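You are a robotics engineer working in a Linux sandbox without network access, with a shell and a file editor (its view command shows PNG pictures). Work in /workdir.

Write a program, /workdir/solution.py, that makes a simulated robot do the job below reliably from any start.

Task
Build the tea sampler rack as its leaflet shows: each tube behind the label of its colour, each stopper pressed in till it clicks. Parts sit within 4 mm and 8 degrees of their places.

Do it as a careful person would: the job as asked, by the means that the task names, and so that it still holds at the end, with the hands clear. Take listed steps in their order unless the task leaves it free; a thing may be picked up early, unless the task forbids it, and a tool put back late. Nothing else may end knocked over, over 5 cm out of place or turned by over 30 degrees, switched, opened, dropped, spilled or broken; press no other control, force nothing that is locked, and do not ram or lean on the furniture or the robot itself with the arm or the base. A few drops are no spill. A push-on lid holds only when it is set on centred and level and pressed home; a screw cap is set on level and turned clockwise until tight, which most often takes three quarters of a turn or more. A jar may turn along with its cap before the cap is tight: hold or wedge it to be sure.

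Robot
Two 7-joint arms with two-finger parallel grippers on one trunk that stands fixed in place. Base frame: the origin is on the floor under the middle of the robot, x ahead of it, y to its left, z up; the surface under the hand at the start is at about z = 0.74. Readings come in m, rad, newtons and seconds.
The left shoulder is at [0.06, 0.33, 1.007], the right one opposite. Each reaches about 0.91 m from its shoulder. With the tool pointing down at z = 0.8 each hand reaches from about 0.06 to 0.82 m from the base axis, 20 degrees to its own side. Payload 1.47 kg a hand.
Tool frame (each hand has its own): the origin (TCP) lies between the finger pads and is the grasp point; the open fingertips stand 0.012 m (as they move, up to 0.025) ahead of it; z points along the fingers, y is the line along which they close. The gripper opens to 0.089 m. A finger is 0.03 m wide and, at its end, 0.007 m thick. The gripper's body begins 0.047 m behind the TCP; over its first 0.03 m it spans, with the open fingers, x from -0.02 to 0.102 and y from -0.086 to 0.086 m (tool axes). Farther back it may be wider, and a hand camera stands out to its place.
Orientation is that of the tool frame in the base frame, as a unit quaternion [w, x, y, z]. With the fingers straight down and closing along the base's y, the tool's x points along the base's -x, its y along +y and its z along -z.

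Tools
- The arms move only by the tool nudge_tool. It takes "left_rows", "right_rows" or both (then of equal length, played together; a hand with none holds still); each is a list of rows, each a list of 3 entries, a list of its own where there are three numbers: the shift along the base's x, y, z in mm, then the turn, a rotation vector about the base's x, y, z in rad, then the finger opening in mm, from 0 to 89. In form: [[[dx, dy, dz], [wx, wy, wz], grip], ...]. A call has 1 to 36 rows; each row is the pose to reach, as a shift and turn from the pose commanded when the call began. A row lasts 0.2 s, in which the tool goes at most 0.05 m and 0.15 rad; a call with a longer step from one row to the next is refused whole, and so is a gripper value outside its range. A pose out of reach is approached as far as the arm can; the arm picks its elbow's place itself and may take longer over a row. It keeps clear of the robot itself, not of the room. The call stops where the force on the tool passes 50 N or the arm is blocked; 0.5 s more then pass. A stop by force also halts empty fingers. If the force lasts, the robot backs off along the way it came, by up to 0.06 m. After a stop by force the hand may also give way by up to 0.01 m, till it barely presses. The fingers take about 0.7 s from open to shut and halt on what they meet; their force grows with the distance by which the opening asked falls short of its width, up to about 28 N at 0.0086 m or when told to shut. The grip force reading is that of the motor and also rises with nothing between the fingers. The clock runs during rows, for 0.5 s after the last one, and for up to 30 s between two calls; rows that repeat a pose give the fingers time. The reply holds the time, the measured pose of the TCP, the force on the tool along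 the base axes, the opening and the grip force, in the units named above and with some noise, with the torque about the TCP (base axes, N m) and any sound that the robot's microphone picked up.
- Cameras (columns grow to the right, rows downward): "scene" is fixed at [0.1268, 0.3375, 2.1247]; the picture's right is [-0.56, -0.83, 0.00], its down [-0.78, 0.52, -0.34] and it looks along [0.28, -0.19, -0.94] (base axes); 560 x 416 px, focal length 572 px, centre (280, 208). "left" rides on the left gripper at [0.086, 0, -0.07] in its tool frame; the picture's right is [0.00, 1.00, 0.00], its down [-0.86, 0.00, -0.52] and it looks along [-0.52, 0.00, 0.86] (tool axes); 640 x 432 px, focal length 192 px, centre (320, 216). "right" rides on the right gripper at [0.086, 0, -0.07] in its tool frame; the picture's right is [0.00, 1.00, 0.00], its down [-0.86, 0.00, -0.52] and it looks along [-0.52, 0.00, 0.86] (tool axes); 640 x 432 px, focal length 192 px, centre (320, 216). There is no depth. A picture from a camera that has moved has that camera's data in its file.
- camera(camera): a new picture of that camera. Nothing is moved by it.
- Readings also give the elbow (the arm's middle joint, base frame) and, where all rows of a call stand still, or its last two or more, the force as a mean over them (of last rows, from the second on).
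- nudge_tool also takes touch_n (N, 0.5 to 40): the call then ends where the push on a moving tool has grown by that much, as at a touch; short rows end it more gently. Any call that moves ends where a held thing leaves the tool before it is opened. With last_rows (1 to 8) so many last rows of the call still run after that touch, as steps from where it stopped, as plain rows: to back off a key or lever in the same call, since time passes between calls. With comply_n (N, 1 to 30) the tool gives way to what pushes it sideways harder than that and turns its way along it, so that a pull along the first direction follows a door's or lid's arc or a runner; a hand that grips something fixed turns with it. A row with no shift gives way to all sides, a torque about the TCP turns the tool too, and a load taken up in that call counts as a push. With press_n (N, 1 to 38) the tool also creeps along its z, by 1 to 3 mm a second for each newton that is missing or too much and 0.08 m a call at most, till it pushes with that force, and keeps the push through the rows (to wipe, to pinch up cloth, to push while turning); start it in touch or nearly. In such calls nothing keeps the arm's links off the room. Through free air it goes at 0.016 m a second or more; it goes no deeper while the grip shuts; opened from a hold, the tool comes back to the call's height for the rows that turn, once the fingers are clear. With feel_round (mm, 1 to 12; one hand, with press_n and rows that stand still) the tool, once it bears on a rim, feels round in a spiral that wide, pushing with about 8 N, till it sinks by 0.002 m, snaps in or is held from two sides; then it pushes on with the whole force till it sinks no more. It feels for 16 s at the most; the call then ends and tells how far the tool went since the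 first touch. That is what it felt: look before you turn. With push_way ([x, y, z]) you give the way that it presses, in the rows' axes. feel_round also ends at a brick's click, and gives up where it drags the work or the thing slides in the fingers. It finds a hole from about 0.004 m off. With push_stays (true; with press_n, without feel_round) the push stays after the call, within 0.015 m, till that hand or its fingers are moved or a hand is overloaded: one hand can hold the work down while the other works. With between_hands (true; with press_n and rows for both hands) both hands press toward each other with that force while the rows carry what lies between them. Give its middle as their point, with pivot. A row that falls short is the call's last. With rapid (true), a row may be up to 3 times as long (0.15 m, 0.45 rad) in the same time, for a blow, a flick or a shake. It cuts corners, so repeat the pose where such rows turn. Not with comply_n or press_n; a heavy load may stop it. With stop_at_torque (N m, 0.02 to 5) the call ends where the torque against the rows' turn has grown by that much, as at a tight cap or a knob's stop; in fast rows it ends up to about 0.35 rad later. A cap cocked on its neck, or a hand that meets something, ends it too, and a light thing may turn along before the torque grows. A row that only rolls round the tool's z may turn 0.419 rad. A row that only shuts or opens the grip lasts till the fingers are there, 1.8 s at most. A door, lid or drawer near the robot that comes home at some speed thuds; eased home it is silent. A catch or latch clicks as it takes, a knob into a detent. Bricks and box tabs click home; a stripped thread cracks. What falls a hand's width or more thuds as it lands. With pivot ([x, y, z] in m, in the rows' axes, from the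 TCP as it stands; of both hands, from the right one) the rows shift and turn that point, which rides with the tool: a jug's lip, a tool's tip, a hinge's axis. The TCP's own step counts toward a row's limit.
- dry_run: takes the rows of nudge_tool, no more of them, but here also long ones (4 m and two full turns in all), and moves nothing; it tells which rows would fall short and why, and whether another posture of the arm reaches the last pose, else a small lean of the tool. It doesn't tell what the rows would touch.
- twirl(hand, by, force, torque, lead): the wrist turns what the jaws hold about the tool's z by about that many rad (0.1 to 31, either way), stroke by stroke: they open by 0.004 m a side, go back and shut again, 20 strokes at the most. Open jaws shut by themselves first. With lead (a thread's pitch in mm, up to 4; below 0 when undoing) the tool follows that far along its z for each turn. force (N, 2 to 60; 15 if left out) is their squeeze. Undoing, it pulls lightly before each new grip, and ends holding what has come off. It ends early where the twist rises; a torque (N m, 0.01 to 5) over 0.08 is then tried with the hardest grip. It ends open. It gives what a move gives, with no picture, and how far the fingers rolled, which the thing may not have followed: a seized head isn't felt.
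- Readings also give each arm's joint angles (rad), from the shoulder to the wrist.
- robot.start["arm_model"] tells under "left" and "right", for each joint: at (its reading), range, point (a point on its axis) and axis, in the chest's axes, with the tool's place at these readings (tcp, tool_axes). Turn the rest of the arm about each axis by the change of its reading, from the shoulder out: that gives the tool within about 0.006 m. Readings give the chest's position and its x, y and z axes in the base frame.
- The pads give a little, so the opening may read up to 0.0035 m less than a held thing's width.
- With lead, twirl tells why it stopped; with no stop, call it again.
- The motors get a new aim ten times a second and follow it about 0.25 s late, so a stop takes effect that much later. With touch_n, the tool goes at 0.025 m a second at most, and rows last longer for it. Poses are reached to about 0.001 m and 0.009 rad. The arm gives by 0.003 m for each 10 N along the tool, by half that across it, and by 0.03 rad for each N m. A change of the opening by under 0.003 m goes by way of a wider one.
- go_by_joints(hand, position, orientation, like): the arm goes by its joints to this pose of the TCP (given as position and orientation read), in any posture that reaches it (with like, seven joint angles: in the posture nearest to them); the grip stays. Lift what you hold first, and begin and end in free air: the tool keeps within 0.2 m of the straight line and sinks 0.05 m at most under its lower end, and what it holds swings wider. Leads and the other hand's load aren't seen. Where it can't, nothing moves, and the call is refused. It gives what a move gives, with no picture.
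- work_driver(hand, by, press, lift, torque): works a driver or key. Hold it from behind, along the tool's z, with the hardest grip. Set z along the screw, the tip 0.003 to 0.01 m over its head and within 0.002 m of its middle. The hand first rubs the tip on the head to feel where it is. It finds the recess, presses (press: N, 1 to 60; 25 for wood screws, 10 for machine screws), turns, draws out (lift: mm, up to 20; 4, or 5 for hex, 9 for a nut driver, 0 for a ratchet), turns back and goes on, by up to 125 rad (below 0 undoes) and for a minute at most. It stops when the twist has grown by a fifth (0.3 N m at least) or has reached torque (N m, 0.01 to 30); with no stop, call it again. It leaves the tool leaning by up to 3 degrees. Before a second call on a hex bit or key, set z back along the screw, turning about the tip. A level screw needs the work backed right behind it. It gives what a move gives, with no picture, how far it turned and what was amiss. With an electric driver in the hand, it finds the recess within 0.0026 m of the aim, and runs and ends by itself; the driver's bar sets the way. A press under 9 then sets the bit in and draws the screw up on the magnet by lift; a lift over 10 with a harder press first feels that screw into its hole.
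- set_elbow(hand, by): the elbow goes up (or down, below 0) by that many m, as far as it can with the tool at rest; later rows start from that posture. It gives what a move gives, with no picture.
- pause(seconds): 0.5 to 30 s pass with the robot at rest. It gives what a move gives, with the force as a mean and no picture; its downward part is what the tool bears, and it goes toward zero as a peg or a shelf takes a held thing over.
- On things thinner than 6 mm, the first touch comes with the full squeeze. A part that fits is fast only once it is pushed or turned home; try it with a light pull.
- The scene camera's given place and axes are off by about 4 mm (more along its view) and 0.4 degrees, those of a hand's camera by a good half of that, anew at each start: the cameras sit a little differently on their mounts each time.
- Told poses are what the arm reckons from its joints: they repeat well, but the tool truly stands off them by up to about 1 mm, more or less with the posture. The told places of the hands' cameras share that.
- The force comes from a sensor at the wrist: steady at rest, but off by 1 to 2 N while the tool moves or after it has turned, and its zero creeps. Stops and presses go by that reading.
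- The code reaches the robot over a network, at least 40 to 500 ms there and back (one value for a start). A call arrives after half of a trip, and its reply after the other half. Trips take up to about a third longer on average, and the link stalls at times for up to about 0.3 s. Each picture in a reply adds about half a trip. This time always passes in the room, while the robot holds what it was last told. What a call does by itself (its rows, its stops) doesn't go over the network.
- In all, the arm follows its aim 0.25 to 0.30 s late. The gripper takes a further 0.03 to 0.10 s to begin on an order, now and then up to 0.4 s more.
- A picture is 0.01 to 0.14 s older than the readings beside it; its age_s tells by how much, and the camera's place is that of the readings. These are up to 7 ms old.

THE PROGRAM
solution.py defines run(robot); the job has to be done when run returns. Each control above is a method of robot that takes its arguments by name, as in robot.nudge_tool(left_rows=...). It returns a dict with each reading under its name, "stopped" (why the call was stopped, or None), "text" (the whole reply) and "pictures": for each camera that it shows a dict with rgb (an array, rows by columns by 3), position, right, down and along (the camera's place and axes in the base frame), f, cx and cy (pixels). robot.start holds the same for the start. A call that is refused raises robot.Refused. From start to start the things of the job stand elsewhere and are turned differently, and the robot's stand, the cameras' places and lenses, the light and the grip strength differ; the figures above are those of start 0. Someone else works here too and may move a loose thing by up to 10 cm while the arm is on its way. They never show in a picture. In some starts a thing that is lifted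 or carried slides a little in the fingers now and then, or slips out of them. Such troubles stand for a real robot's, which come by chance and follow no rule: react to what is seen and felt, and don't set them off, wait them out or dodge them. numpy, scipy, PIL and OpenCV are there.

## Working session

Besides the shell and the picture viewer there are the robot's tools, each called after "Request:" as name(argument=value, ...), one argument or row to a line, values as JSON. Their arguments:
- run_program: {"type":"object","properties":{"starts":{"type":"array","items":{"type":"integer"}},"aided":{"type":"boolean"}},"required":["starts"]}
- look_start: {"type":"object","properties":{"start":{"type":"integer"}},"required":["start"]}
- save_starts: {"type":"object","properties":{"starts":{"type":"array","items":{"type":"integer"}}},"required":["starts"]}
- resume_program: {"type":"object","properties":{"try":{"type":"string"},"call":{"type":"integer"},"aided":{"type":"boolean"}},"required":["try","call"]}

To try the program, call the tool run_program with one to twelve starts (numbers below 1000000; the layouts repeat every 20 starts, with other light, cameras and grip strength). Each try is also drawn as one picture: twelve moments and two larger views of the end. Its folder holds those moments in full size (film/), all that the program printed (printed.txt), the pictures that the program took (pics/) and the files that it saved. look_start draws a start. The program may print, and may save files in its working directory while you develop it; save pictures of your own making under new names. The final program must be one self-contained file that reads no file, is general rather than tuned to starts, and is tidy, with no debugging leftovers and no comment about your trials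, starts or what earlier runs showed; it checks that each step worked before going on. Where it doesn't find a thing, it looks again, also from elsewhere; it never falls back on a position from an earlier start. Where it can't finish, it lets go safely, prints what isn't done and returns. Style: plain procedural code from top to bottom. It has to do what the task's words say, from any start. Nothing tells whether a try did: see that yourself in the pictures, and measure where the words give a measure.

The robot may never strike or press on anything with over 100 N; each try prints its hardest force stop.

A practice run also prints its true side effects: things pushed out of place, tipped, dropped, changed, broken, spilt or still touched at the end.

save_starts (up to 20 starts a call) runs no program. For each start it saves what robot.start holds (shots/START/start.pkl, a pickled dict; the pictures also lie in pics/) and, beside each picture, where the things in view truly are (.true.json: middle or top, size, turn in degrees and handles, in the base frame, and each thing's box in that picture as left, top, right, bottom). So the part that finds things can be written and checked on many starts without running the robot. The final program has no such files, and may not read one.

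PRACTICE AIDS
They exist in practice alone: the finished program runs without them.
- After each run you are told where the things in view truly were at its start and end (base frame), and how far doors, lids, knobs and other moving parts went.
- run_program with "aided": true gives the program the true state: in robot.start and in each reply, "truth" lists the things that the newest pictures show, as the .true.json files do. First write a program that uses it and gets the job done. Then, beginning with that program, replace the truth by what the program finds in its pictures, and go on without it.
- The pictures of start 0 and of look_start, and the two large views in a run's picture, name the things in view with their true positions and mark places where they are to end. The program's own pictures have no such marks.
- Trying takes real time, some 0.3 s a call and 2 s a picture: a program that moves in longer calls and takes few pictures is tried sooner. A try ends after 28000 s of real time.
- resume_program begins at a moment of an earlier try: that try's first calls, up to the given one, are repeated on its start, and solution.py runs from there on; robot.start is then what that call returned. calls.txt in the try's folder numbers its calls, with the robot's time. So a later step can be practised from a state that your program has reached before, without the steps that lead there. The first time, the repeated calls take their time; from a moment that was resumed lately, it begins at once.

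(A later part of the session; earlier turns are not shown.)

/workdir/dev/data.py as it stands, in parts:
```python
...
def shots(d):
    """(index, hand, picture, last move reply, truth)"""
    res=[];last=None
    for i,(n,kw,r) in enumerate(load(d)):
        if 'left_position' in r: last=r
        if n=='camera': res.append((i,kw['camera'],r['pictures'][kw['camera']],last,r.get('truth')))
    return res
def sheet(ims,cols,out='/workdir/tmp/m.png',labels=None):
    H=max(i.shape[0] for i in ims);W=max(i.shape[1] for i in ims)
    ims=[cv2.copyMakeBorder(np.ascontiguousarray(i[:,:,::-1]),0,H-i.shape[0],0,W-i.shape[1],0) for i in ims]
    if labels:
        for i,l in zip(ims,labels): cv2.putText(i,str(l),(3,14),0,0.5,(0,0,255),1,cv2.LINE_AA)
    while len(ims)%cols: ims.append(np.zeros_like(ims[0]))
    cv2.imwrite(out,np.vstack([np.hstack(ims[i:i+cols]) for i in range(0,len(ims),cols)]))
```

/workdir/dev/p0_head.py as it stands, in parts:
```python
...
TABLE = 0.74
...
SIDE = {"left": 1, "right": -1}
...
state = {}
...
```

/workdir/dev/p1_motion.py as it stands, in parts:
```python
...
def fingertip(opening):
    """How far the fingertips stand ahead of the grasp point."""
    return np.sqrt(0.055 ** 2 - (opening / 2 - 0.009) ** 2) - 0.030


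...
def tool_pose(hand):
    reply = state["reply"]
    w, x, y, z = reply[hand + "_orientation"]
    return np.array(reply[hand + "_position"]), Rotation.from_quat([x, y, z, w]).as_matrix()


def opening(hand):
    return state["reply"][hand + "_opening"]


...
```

```bash
cd /workdir; ls; ls dev runs; cat dev/p0_head.py dev/p1_motion.py
```

```text
dev
pics
runs
shots
solution.py
start0
tmp
dev:
base.py
c1.py
data.py
gather.py
log.py
m1.py
m2.py
mont.py
p0_head.py
p1_motion.py
vis.py

runs:
002_start0
003_start0
004_start0
005_start11
005_start18
005_start19
005_start5
005_start7
005_start8
"""Builds the tea sampler rack: posts, rail, tubes and stoppers, in the leaflet's order."""
import cv2
import numpy as np
from scipy.optimize import least_squares
from scipy.spatial.transform import Rotation

TABLE = 0.74
UP = np.array([0.0, 0.0, 1.0])
SIDE = {"left": 1, "right": -1}
OTHER = {"left": "right", "right": "left"}
SHOULDER = {"left": np.array([0.06, 0.33, 1.007]), "right": np.array([0.06, -0.33, 1.007])}

state = {}


class Trouble(Exception):
    """A step did not work out and has to be begun again."""


# ---------------------------------------------------------------- geometry

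def heading(yaw):
    return np.array([np.cos(yaw), np.sin(yaw), 0.0])


def at_height(point, z):
    return np.array([point[0], point[1], z])


def wrap(angle, period=2 * np.pi):
    return (angle + period / 2) % period - period / 2


def tool_axes(yaw, lean=0.0):
    """Fingers down, camera looking along yaw; a positive lean lifts the camera's side."""
    return Rotation.from_euler("ZY", [yaw, np.pi + lean]).as_matrix()


def fingertip(opening):
    """How far the fingertips stand ahead of the grasp point."""
    return np.sqrt(0.055 ** 2 - (opening / 2 - 0.009) ** 2) - 0.030


def bearing(hand, point):
    away = point - SHOULDER[hand]
    return np.arctan2(away[1], away[0])


def wrist_turn(hand, point, yaw):
    """The last joint's turn from its stop, where the camera faces the shoulder."""
    return SIDE[hand] * (yaw - bearing(hand, point))


def longest_reach(z):
    return np.sqrt(0.635 ** 2 - (z + 0.247 - SHOULDER["left"][2]) ** 2) + 0.076


def spare_reach(hand, point):
    return longest_reach(point[2]) - np.hypot(*(point - SHOULDER[hand])[:2])


def within_reach(hand, point, spare=0.02):
    short = max(0.0, spare - spare_reach(hand, point))
    return point - short * heading(bearing(hand, point))


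# ---------------------------------------------------------------- moving

def tool_pose(hand):
    reply = state["reply"]
    w, x, y, z = reply[hand + "_orientation"]
    return np.array(reply[hand + "_position"]), Rotation.from_quat([x, y, z, w]).as_matrix()


def opening(hand):
    return state["reply"][hand + "_opening"]


def start_arms(robot):
    state["reply"] = robot.start
    state["aim"] = {}
    for hand in SIDE:
        point, axes = tool_pose(hand)
        yaw = np.arctan2(-axes[1, 0], -axes[0, 0])
        turn = robot.start[hand + "_joint angles"][6] + np.pi
        yaw += 2 * np.pi * SIDE[hand] * round((turn - wrist_turn(hand, point, yaw)) / (2 * np.pi))
        state["aim"][hand] = {"point": point, "axes": axes, "yaw": yaw, "lean": 0.0, "grip": opening(hand)}


def send(robot, hand, poses, **options):
    """One call through poses of (point, yaw, lean); keeps track of the commanded pose."""
    aim = state["aim"][hand]
    rows = []
    for point, yaw, lean in poses:
        turn = Rotation.from_matrix(tool_axes(yaw, lean) @ aim["axes"].T).as_rotvec()
        rows.append([(1000 * (point - aim["point"])).tolist(), turn.tolist(), float(1000 * aim["grip"])])
    reply = state["reply"] = robot.nudge_tool(**{hand + "_rows": rows}, **options)
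    point, axes = tool_pose(hand)
    lag = [np.linalg.norm(point - p) + 0.1 * np.linalg.norm(axes - tool_axes(y, l)) for p, y, l in poses]
    goal, yaw, lean = poses[int(np.argmin(lag)) if reply["stopped"] else -1]
    aim.update(point=goal, axes=tool_axes(yaw, lean), yaw=yaw, lean=lean)
    if "row's line" in (reply["stopped"] or ""):
        aim["point"] = at_height(goal, point[2]) if np.hypot(*(point - goal)[:2]) < 0.003 else point
    elif reply["stopped"]:
        aim.update(point=point, axes=axes)
    return reply


def travel(robot, hand, stations, step=0.04, **options):
    """Goes in straight lines through stations of (point, yaw, lean), slowing down at each."""
    aim = state["aim"][hand]
    last = (aim["point"], aim["yaw"], aim["lean"])
    poses = []
    for station in stations:
        shift, turn, tilt = station[0] - last[0], station[1] - last[1], station[2] - last[2]
        count = int(np.ceil(max(np.linalg.norm(shift) / step, np.hypot(turn, tilt) / 0.135, 1)))
        shares = np.cumsum([0.5] + [1] * (count - 1) + [0.5]) / count
        poses += [(last[0] + s * shift, last[1] + s * turn, last[2] + s * tilt) for s in shares]
        last = station
    while poses:
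        count = sum(abs(yaw - aim["yaw"]) < 2.9 for _, yaw, _ in poses[:36])
        reply = send(robot, hand, poses[:count], **options)
        if reply["stopped"]:
            break
        poses = poses[count:]
    return reply
```

```bash
cd /workdir/dev; cat log.py data.py vis.py gather.py
```

```text
# ---- DEV HARNESS ----
import pickle as _pickle, time as _time, zlib as _zlib
class _Logged:
    def __init__(self, robot):
        self._r = robot; self.start = robot.start; self.Refused = robot.Refused
        self.f = open('log.pkl', 'wb'); self.n = 0
        self._dump('start', {}, robot.start)
    def _dump(self, name, kw, r):
        r = dict(r); r['pictures'] = {c: {**p, 'rgb': cv2.imencode('.png', p['rgb'])[1]} for c, p in r.get('pictures', {}).items()}
        _pickle.dump((name, kw, r), self.f); self.f.flush()
    def __getattr__(self, name):
        fn = getattr(self._r, name)
        def call(**kw):
            r = fn(**kw); self.n += 1
            self._dump(name, kw, r)
            if r.get('heard') or r.get('stopped'): print('   [%d] t=%s heard=%s stopped=%s' % (self.n, r.get('t'), r.get('heard'), str(r.get('stopped'))[:90]))
            return r
        return call
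_run = run
def run(robot):
    t0 = _time.time()
    try:
        _run(_Logged(robot))
    finally:
        print('real time %.0f s, began %s' % (_time.time() - t0, _time.strftime('%H:%M:%S', _time.gmtime(t0))))
import pickle, cv2, numpy as np, glob
def load(d):
    out=[]
    with open(f'/workdir/runs/{d}/log.pkl','rb') as f:
        while True:
            try: n,kw,r=pickle.load(f)
            except Exception: break
            for c,p in r['pictures'].items(): p['rgb']=cv2.imdecode(p['rgb'],cv2.IMREAD_UNCHANGED)
            out.append((n,kw,r))
    return out
def shots(d):
    """(index, hand, picture, last move reply, truth)"""
    res=[];last=None
    for i,(n,kw,r) in enumerate(load(d)):
        if 'left_position' in r: last=r
        if n=='camera': res.append((i,kw['camera'],r['pictures'][kw['camera']],last,r.get('truth')))
    return res
def sheet(ims,cols,out='/workdir/tmp/m.png',labels=None):
    H=max(i.shape[0] for i in ims);W=max(i.shape[1] for i in ims)
    ims=[cv2.copyMakeBorder(np.ascontiguousarray(i[:,:,::-1]),0,H-i.shape[0],0,W-i.shape[1],0) for i in ims]
    if labels:
        for i,l in zip(ims,labels): cv2.putText(i,str(l),(3,14),0,0.5,(0,0,255),1,cv2.LINE_AA)
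    while len(ims)%cols: ims.append(np.zeros_like(ims[0]))
    cv2.imwrite(out,np.vstack([np.hstack(ims[i:i+cols]) for i in range(0,len(ims),cols)]))
import numpy as np, cv2, pickle
def project(pic,P):
    d=np.asarray(P,float)-pic['position']
    z=d@pic['along']
    return np.stack([pic['cx']+pic['f']*(d@pic['right'])/z,pic['cy']+pic['f']*(d@pic['down'])/z],-1)
def ray(pic,uv):
    uv=np.asarray(uv,float)
    return pic['along']+(uv[...,:1]-pic['cx'])/pic['f']*pic['right']+(uv[...,1:]-pic['cy'])/pic['f']*pic['down']
def onplane(pic,uv,z):
    r=ray(pic,uv); t=(z-pic['position'][2])/r[...,2]
    return pic['position']+r*t[...,None]
def rect(pic,o,ex,ey,nx,ny,res,off=0.5):
    u=(np.arange(nx)-nx/2)*res; v=(np.arange(ny)-ny/2)*res
    P=np.asarray(o)+u[None,:,None]*np.asarray(ex)+v[:,None,None]*np.asarray(ey)
    m=project(pic,P).astype(np.float32)-off
    return cv2.remap(pic['rgb'],m[...,0],m[...,1],cv2.INTER_CUBIC)
def grid(im,res,step=0.01):
    im=im.copy(); ny,nx=im.shape[:2]; k=step/res
    o=im.copy()
    for i in range(-int(nx/2/k),int(nx/2/k)+1):
        x=int(round(nx/2+i*k)); cv2.line(o,(x,0),(x,ny),(0,255,255) if i else (255,0,0),1)
    for i in range(-int(ny/2/k),int(ny/2/k)+1):
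        y=int(round(ny/2+i*k)); cv2.line(o,(0,y),(nx,y),(0,255,255) if i else (255,0,0),1)
    return cv2.addWeighted(im,0.7,o,0.3,0)
def L(f): return pickle.load(open(f,'rb'))

def T(robot,name):
    out=[]
    for t in state['truth']:
        if name in t['name']: out.append(t)
    return out
def go(robot,h,p,yaw,grip=None,via=None):
    if grip is not None: state['aim'][h]['grip']=grip
    a=state['aim'][h]
    st=[(np.array(p,float),yaw,0.0)]
    if via: st=[(at_height(a['point'],max(via,a['point'][2])),a['yaw'],0.0),(at_height(p,via),yaw,0.0)]+st
    t0=state['reply']['t']
    r=travel(robot,h,st)
    q,R=tool_pose(h)
    print(h,np.round(p,3),'rel %.2f'%wrist_turn(h,np.array(p),yaw),'err',np.round((q-p)*1000,1),np.round(Rotation.from_matrix(R@tool_axes(yaw).T).as_rotvec(),3),r[h+'_joint angles'],'dt %.1f'%(r['t']-t0),[k for k in r if 'short' in k])
def yaw_rel(h,p,rel): return bearing(h,np.array(p))+SIDE[h]*rel
def yaw_near(h,p,a,lo=0.2):
    rel=(wrist_turn(h,np.array(p),a)-lo)%np.pi+lo
    return yaw_rel(h,p,rel)
def run(robot):
    start_arms(robot)
    state['truth']=robot.start['truth']
    for h in ('right','left'):
        if abs(state['aim'][h]['yaw'])>1: print('wrapped',h,state['aim'][h]['yaw'])
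    order=sorted(SIDE,key=lambda h:-SIDE[h]*state['aim'][h]['point'][1],reverse=True)
    for h in order:
        go(robot,h,[0.40,SIDE[h]*0.22,1.06],0.0,0.089)
    seen={}
    for h in SIDE:
        r=robot.camera(camera=h)
        for t in r['truth']+state['truth']: seen[(t['name'],tuple(t['centre']))]=t
    state['truth']=list(seen.values())
    foot=T(robot,'foot')[0]; c=np.array(foot['centre']); a=np.radians(foot['yaw'])
    for h in ('left','right'):
        o=OTHER[h]
        if h=='left': go(robot,o,[0.36,SIDE[o]*0.42,1.06],yaw_rel(o,[0.36,SIDE[o]*0.42,1.06],0.5))
        for rel,z,s in ((0.4,0.90,0.05),(1.5,0.97,0.0),(2.6,0.90,-0.05)):
            y=yaw_rel(h,c,rel)
            p=within_reach(h,at_height(c+0.01*heading(y)+s*heading(a),z))
            go(robot,h,p,y); robot.camera(camera=h)
        if h=='left':
            b=T(robot,'block')[0]; bc=np.array(b['centre']); y=yaw_near(h,bc,np.radians(b['yaw']))
            go(robot,h,within_reach(h,at_height(bc+0.03*heading(y),0.97)),y,0.042); robot.camera(camera=h)
            for t in T(robot,'cream')+T(robot,'blue'):
                p=np.array(t['centre'])
                go(robot,h,at_height(p,0.905),y,0.042,via=0.905); robot.camera(camera=h)
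                go(robot,h,at_height(p,0.852),y); robot.camera(camera=h)
            go(robot,h,[0.36,0.42,1.06],yaw_rel(h,[0.36,0.42,1.06],0.5),via=0.95)
        else:
            for t in T(robot,'post')+sorted(T(robot,'stopper'),key=lambda t:-t['centre'][0])[:1]:
                p=np.array(t['centre']); y=yaw_rel(h,p,0.5 if p[0]>0.3 else 1.7); post='post' in t['name']
                go(robot,h,at_height(p,0.865 if post else 0.85),y,0.045,via=0.89); robot.camera(camera=h)
                go(robot,h,at_height(p,0.80 if post else 0.772),y); robot.camera(camera=h)
            t=T(robot,'rail')[0]; p=np.array(t['centre']); y=yaw_near(h,p,np.radians(t['yaw']))
            go(robot,h,within_reach(h,at_height(p,0.89)),y,0.06,via=0.9); robot.camera(camera=h)
```

View /workdir/start0/pics/000_scene.png

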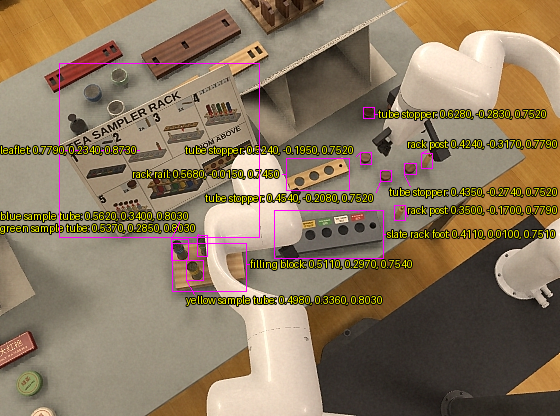

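```bash
cd /workdir/dev; python3 -c "
from data import *
s=shots('005_start7')
sheet([s[i][2]['rgb'] for i in (0,1,2,3,5,6)],2,labels=(0,1,2,3,5,6))
print(s[0][4][:3]); print([t['name'] for t in s[0][4]]); print({k:v for k,v in s[0][2].items() if k!='rgb'})
"
```

```text
[{'name': 'slate rack foot', 'centre': [0.343, -0.094, 0.751], 'size': [0.27, 0.08, 0.022], 'yaw': -86.0, 'tilt': 0, 'foot_top_z': [0.74, 0.762]}, {'name': 'rack post', 'centre': [0.255, -0.279, 0.779], 'size': [0.016, 0.016, 0.078], 'yaw': -126.0, 'tilt': 0, 'foot_top_z': [0.74, 0.818]}, {'name': 'rack post', 'centre': [0.244, -0.342, 0.779], 'size': [0.016, 0.016, 0.078], 'yaw': -71.0, 'tilt': 0, 'foot_top_z': [0.74, 0.818]}]
['slate rack foot', 'rack post', 'rack post', 'rack rail', 'red sample tube', 'cream sample tube', 'green sample tube', 'yellow sample tube', 'blue sample tube', 'tube stopper', 'tube stopper', 'tube stopper', 'tube stopper', 'tube stopper', 'filling block', 'leaflet']
{'position': array([0.314 , 0.22  , 1.1307]), 'right': array([-1.1e-03,  1.0e+00, -4.0e-04]), 'down': array([0.856 , 0.0012, 0.5171]), 'along': array([ 5.171e-01,  2.000e-04, -8.560e-01]), 'f': 191.6, 'cx': 320.0, 'cy': 216.0, 'age_s': 0.03}
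```

View /workdir/tmp/m.png

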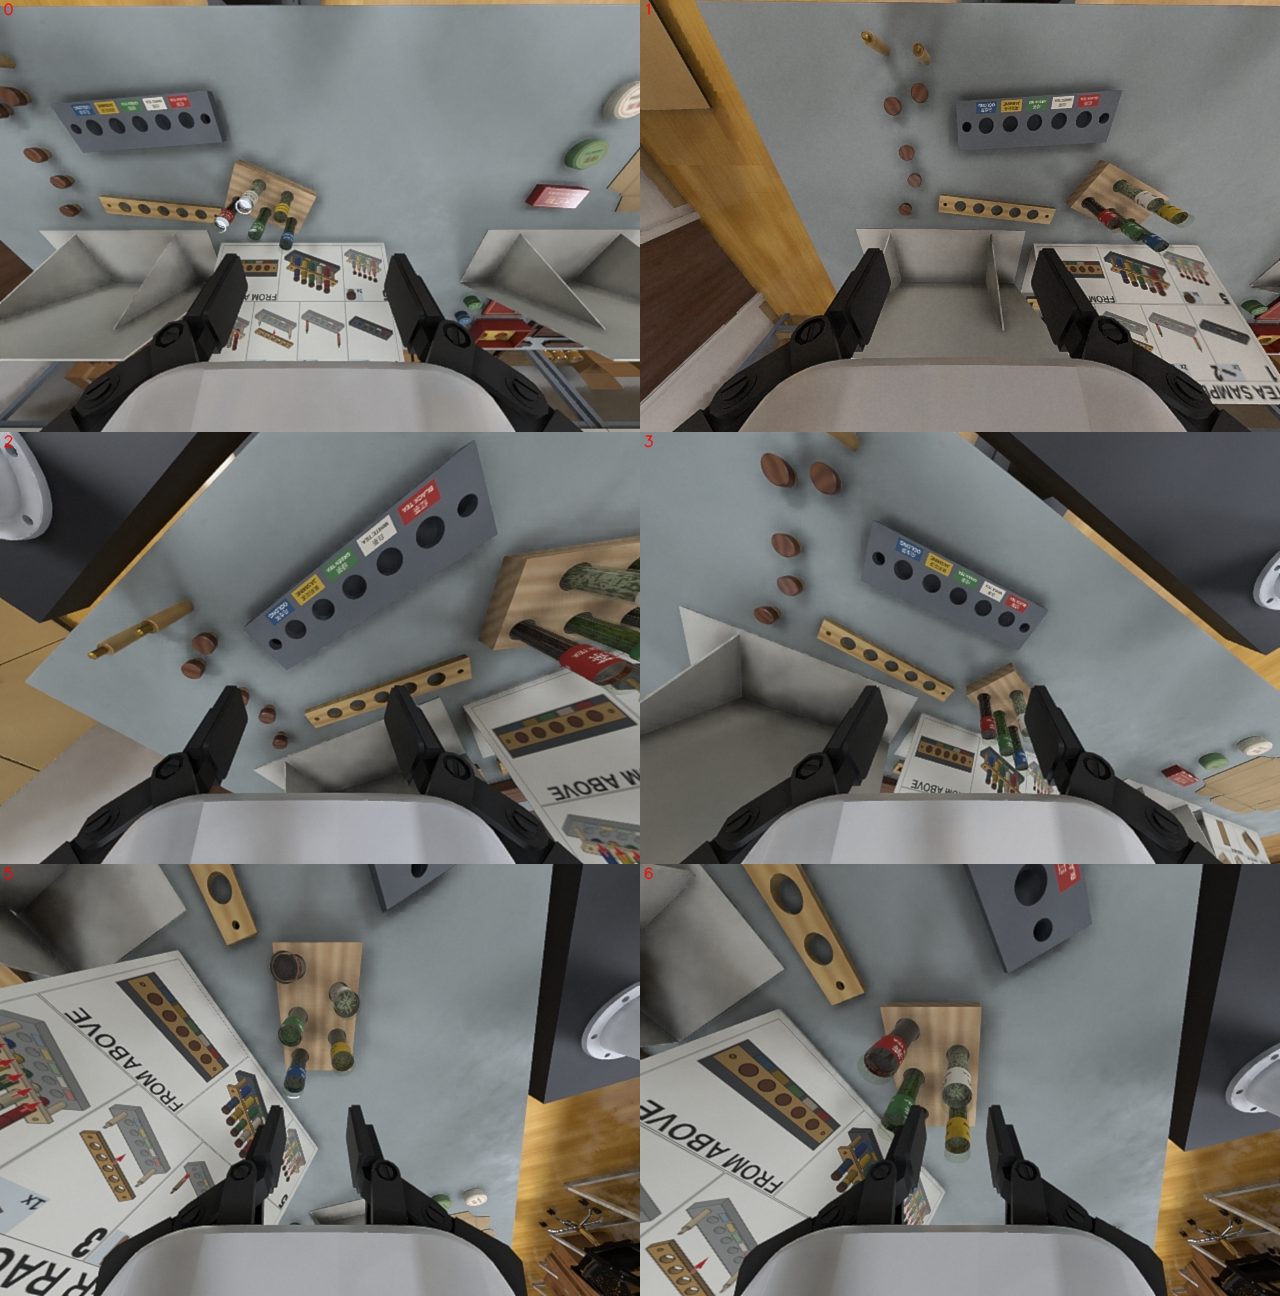

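```bash
cd /workdir/dev; cat > p2_vision.py <<'EOF'


# ---------------------------------------------------------------- pictures

def project(view, points):
    seen = (points - view["position"]) @ view["axes"]
    return view["centre"] + view["f"] * seen[..., :2] / np.maximum(seen[..., 2:], 1e-3)


def sample(view, image, points):
    """The image's values where the points appear; NaN where the camera cannot see."""
    spots = project(view, points).astype(np.float32).reshape(-1, 2)
    rows = np.resize(spots, (len(spots) // 1024 + 1, 1024, 2))
    values = cv2.remap(image, rows, None, cv2.INTER_LINEAR, borderValue=(np.nan,) * 4)
    return values.reshape(-1, *image.shape[2:])[:len(spots)].reshape(points.shape[:-1] + image.shape[2:])


def place_camera(view, correction):
    position, axes = view["told"]
    view["position"] = position + axes @ correction[:3]
    view["axes"] = axes @ Rotation.from_rotvec(correction[3:]).as_matrix()


def blank_out(view, image, corners):
    if ((corners - view["position"]) @ view["axes"][:, 2]).min() > 0.005:
        hull = cv2.convexHull(np.clip(project(view, corners), -5000, 5000).astype(np.int32))
        cv2.fillConvexPoly(image, hull, (np.nan,) * 4)


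def hide_gripper(view, image, hand):
    point, axes = tool_pose(hand)
    half, tip = opening(hand) / 2, fingertip(opening(hand))
    pad = [(half - 0.002, tip + 0.002), (half + 0.010, tip + 0.002), (half - 0.002, tip - 0.048), (half + 0.016, tip - 0.04)]
    link = [(half, tip - 0.04), (half + 0.02, tip - 0.04), (half + 0.046, -0.047), (half + 0.046, -0.065), (0.0, -0.065)]
    for side in (1, -1):
        for outline in (pad, link):
            corners = np.array([(x, side * y, z) for y, z in outline for x in (-0.017, 0.017)])
            blank_out(view, image, point + corners @ axes.T)
    image[355:] = np.nan


def plane_grid(low, high, z, step):
    x, y = np.meshgrid(np.arange(low[0], high[0], step), np.arange(low[1], high[1], step))
    return np.stack([x, y, np.full_like(x, z)], -1)


def develop(picture, hand):
    """A view: the camera's place and the picture in colours that make the table plain white."""
    axes = np.column_stack([picture["right"], picture["down"], picture["along"]])
    view = {"told": (np.array(picture["position"]), axes), "f": picture["f"],
            "centre": np.array([picture["cx"], picture["cy"]]) - 0.5}
    place_camera(view, state["correction"][hand])
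    rgb = picture["rgb"].astype(np.float32) + 1
    hide_gripper(view, rgb, hand)
    table = sample(view, rgb, plane_grid((0.25, -0.45), (0.6, 0.45), TABLE, 0.008)).reshape(-1, 3)
    table = table[~np.isnan(table[:, 0])]
    if hand not in state["white"]:
        state["white"][hand] = np.median(table / table[:, 1:2], axis=0)
    table = table / state["white"][hand]
    plain = table[np.ptp(table, axis=1) < 0.08 * table[:, 1], 1]
    rgb /= state["white"][hand] * (np.percentile(plain, 60) if len(plain) > 50 else np.nanmedian(rgb))
    red, green, blue = cv2.split(rgb)
    view.update(rgb=rgb, light=green, warm=red - blue, pale=2 * red - blue)
    red, green, blue = cv2.split(cv2.GaussianBlur(rgb, (3, 3), 0.7))
    view["wood"] = np.clip(((red - blue) / (red + blue + 0.1) - 0.06) / 0.09, 0, 1)
    view["walnut"] = view["wood"] * np.clip((1.0 - green) / 0.2, 0, 1) * np.clip(((red - 2 * green + blue) / (green + 0.1) + 0.04) / 0.1, 0, 1)
    view["beech"] = view["wood"] - view["walnut"]
    return view
EOF
cat > off.py <<'EOF'
import sys, numpy as np, cv2, pickle
from data import *
src=''.join(open('/workdir/dev/'+f).read() for f in ('p0_head.py','p1_motion.py','p2_vision.py'))
exec(compile(src,'sol','exec'),globals())
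RUNS=['005_start%d'%i for i in (7,11,18,5,19,8)]
def reset():
    state.clear(); state.update(correction={h:np.zeros(6) for h in SIDE},white={})
def views(d):
    reset(); out=[]
    for i,h,pic,last,truth in shots(d):
        state['reply']=last
        v=develop(pic,h); v['hand']=h; v['truth']=truth; v['raw']=pic['rgb']; v['last']=last; out.append(v)
    return out
def u8(m,s=255): 
    m=np.clip(np.nan_to_num(m,nan=0.25*255/s)*s,0,255).astype(np.uint8)
    return m if m.ndim==3 else np.dstack([m]*3)
EOF
python3 -c "
from off import *
ims=[]
for d,k in (('005_start7',1),('005_start18',1),('005_start19',17),('005_start8',0)):
    v=views(d)[k]
    ims+=[u8(v['rgb'],140),u8(np.dstack([v['walnut'],v['beech'],0*v['wood']]))]
sheet(ims,2)
"
```

```text
(no output)
```

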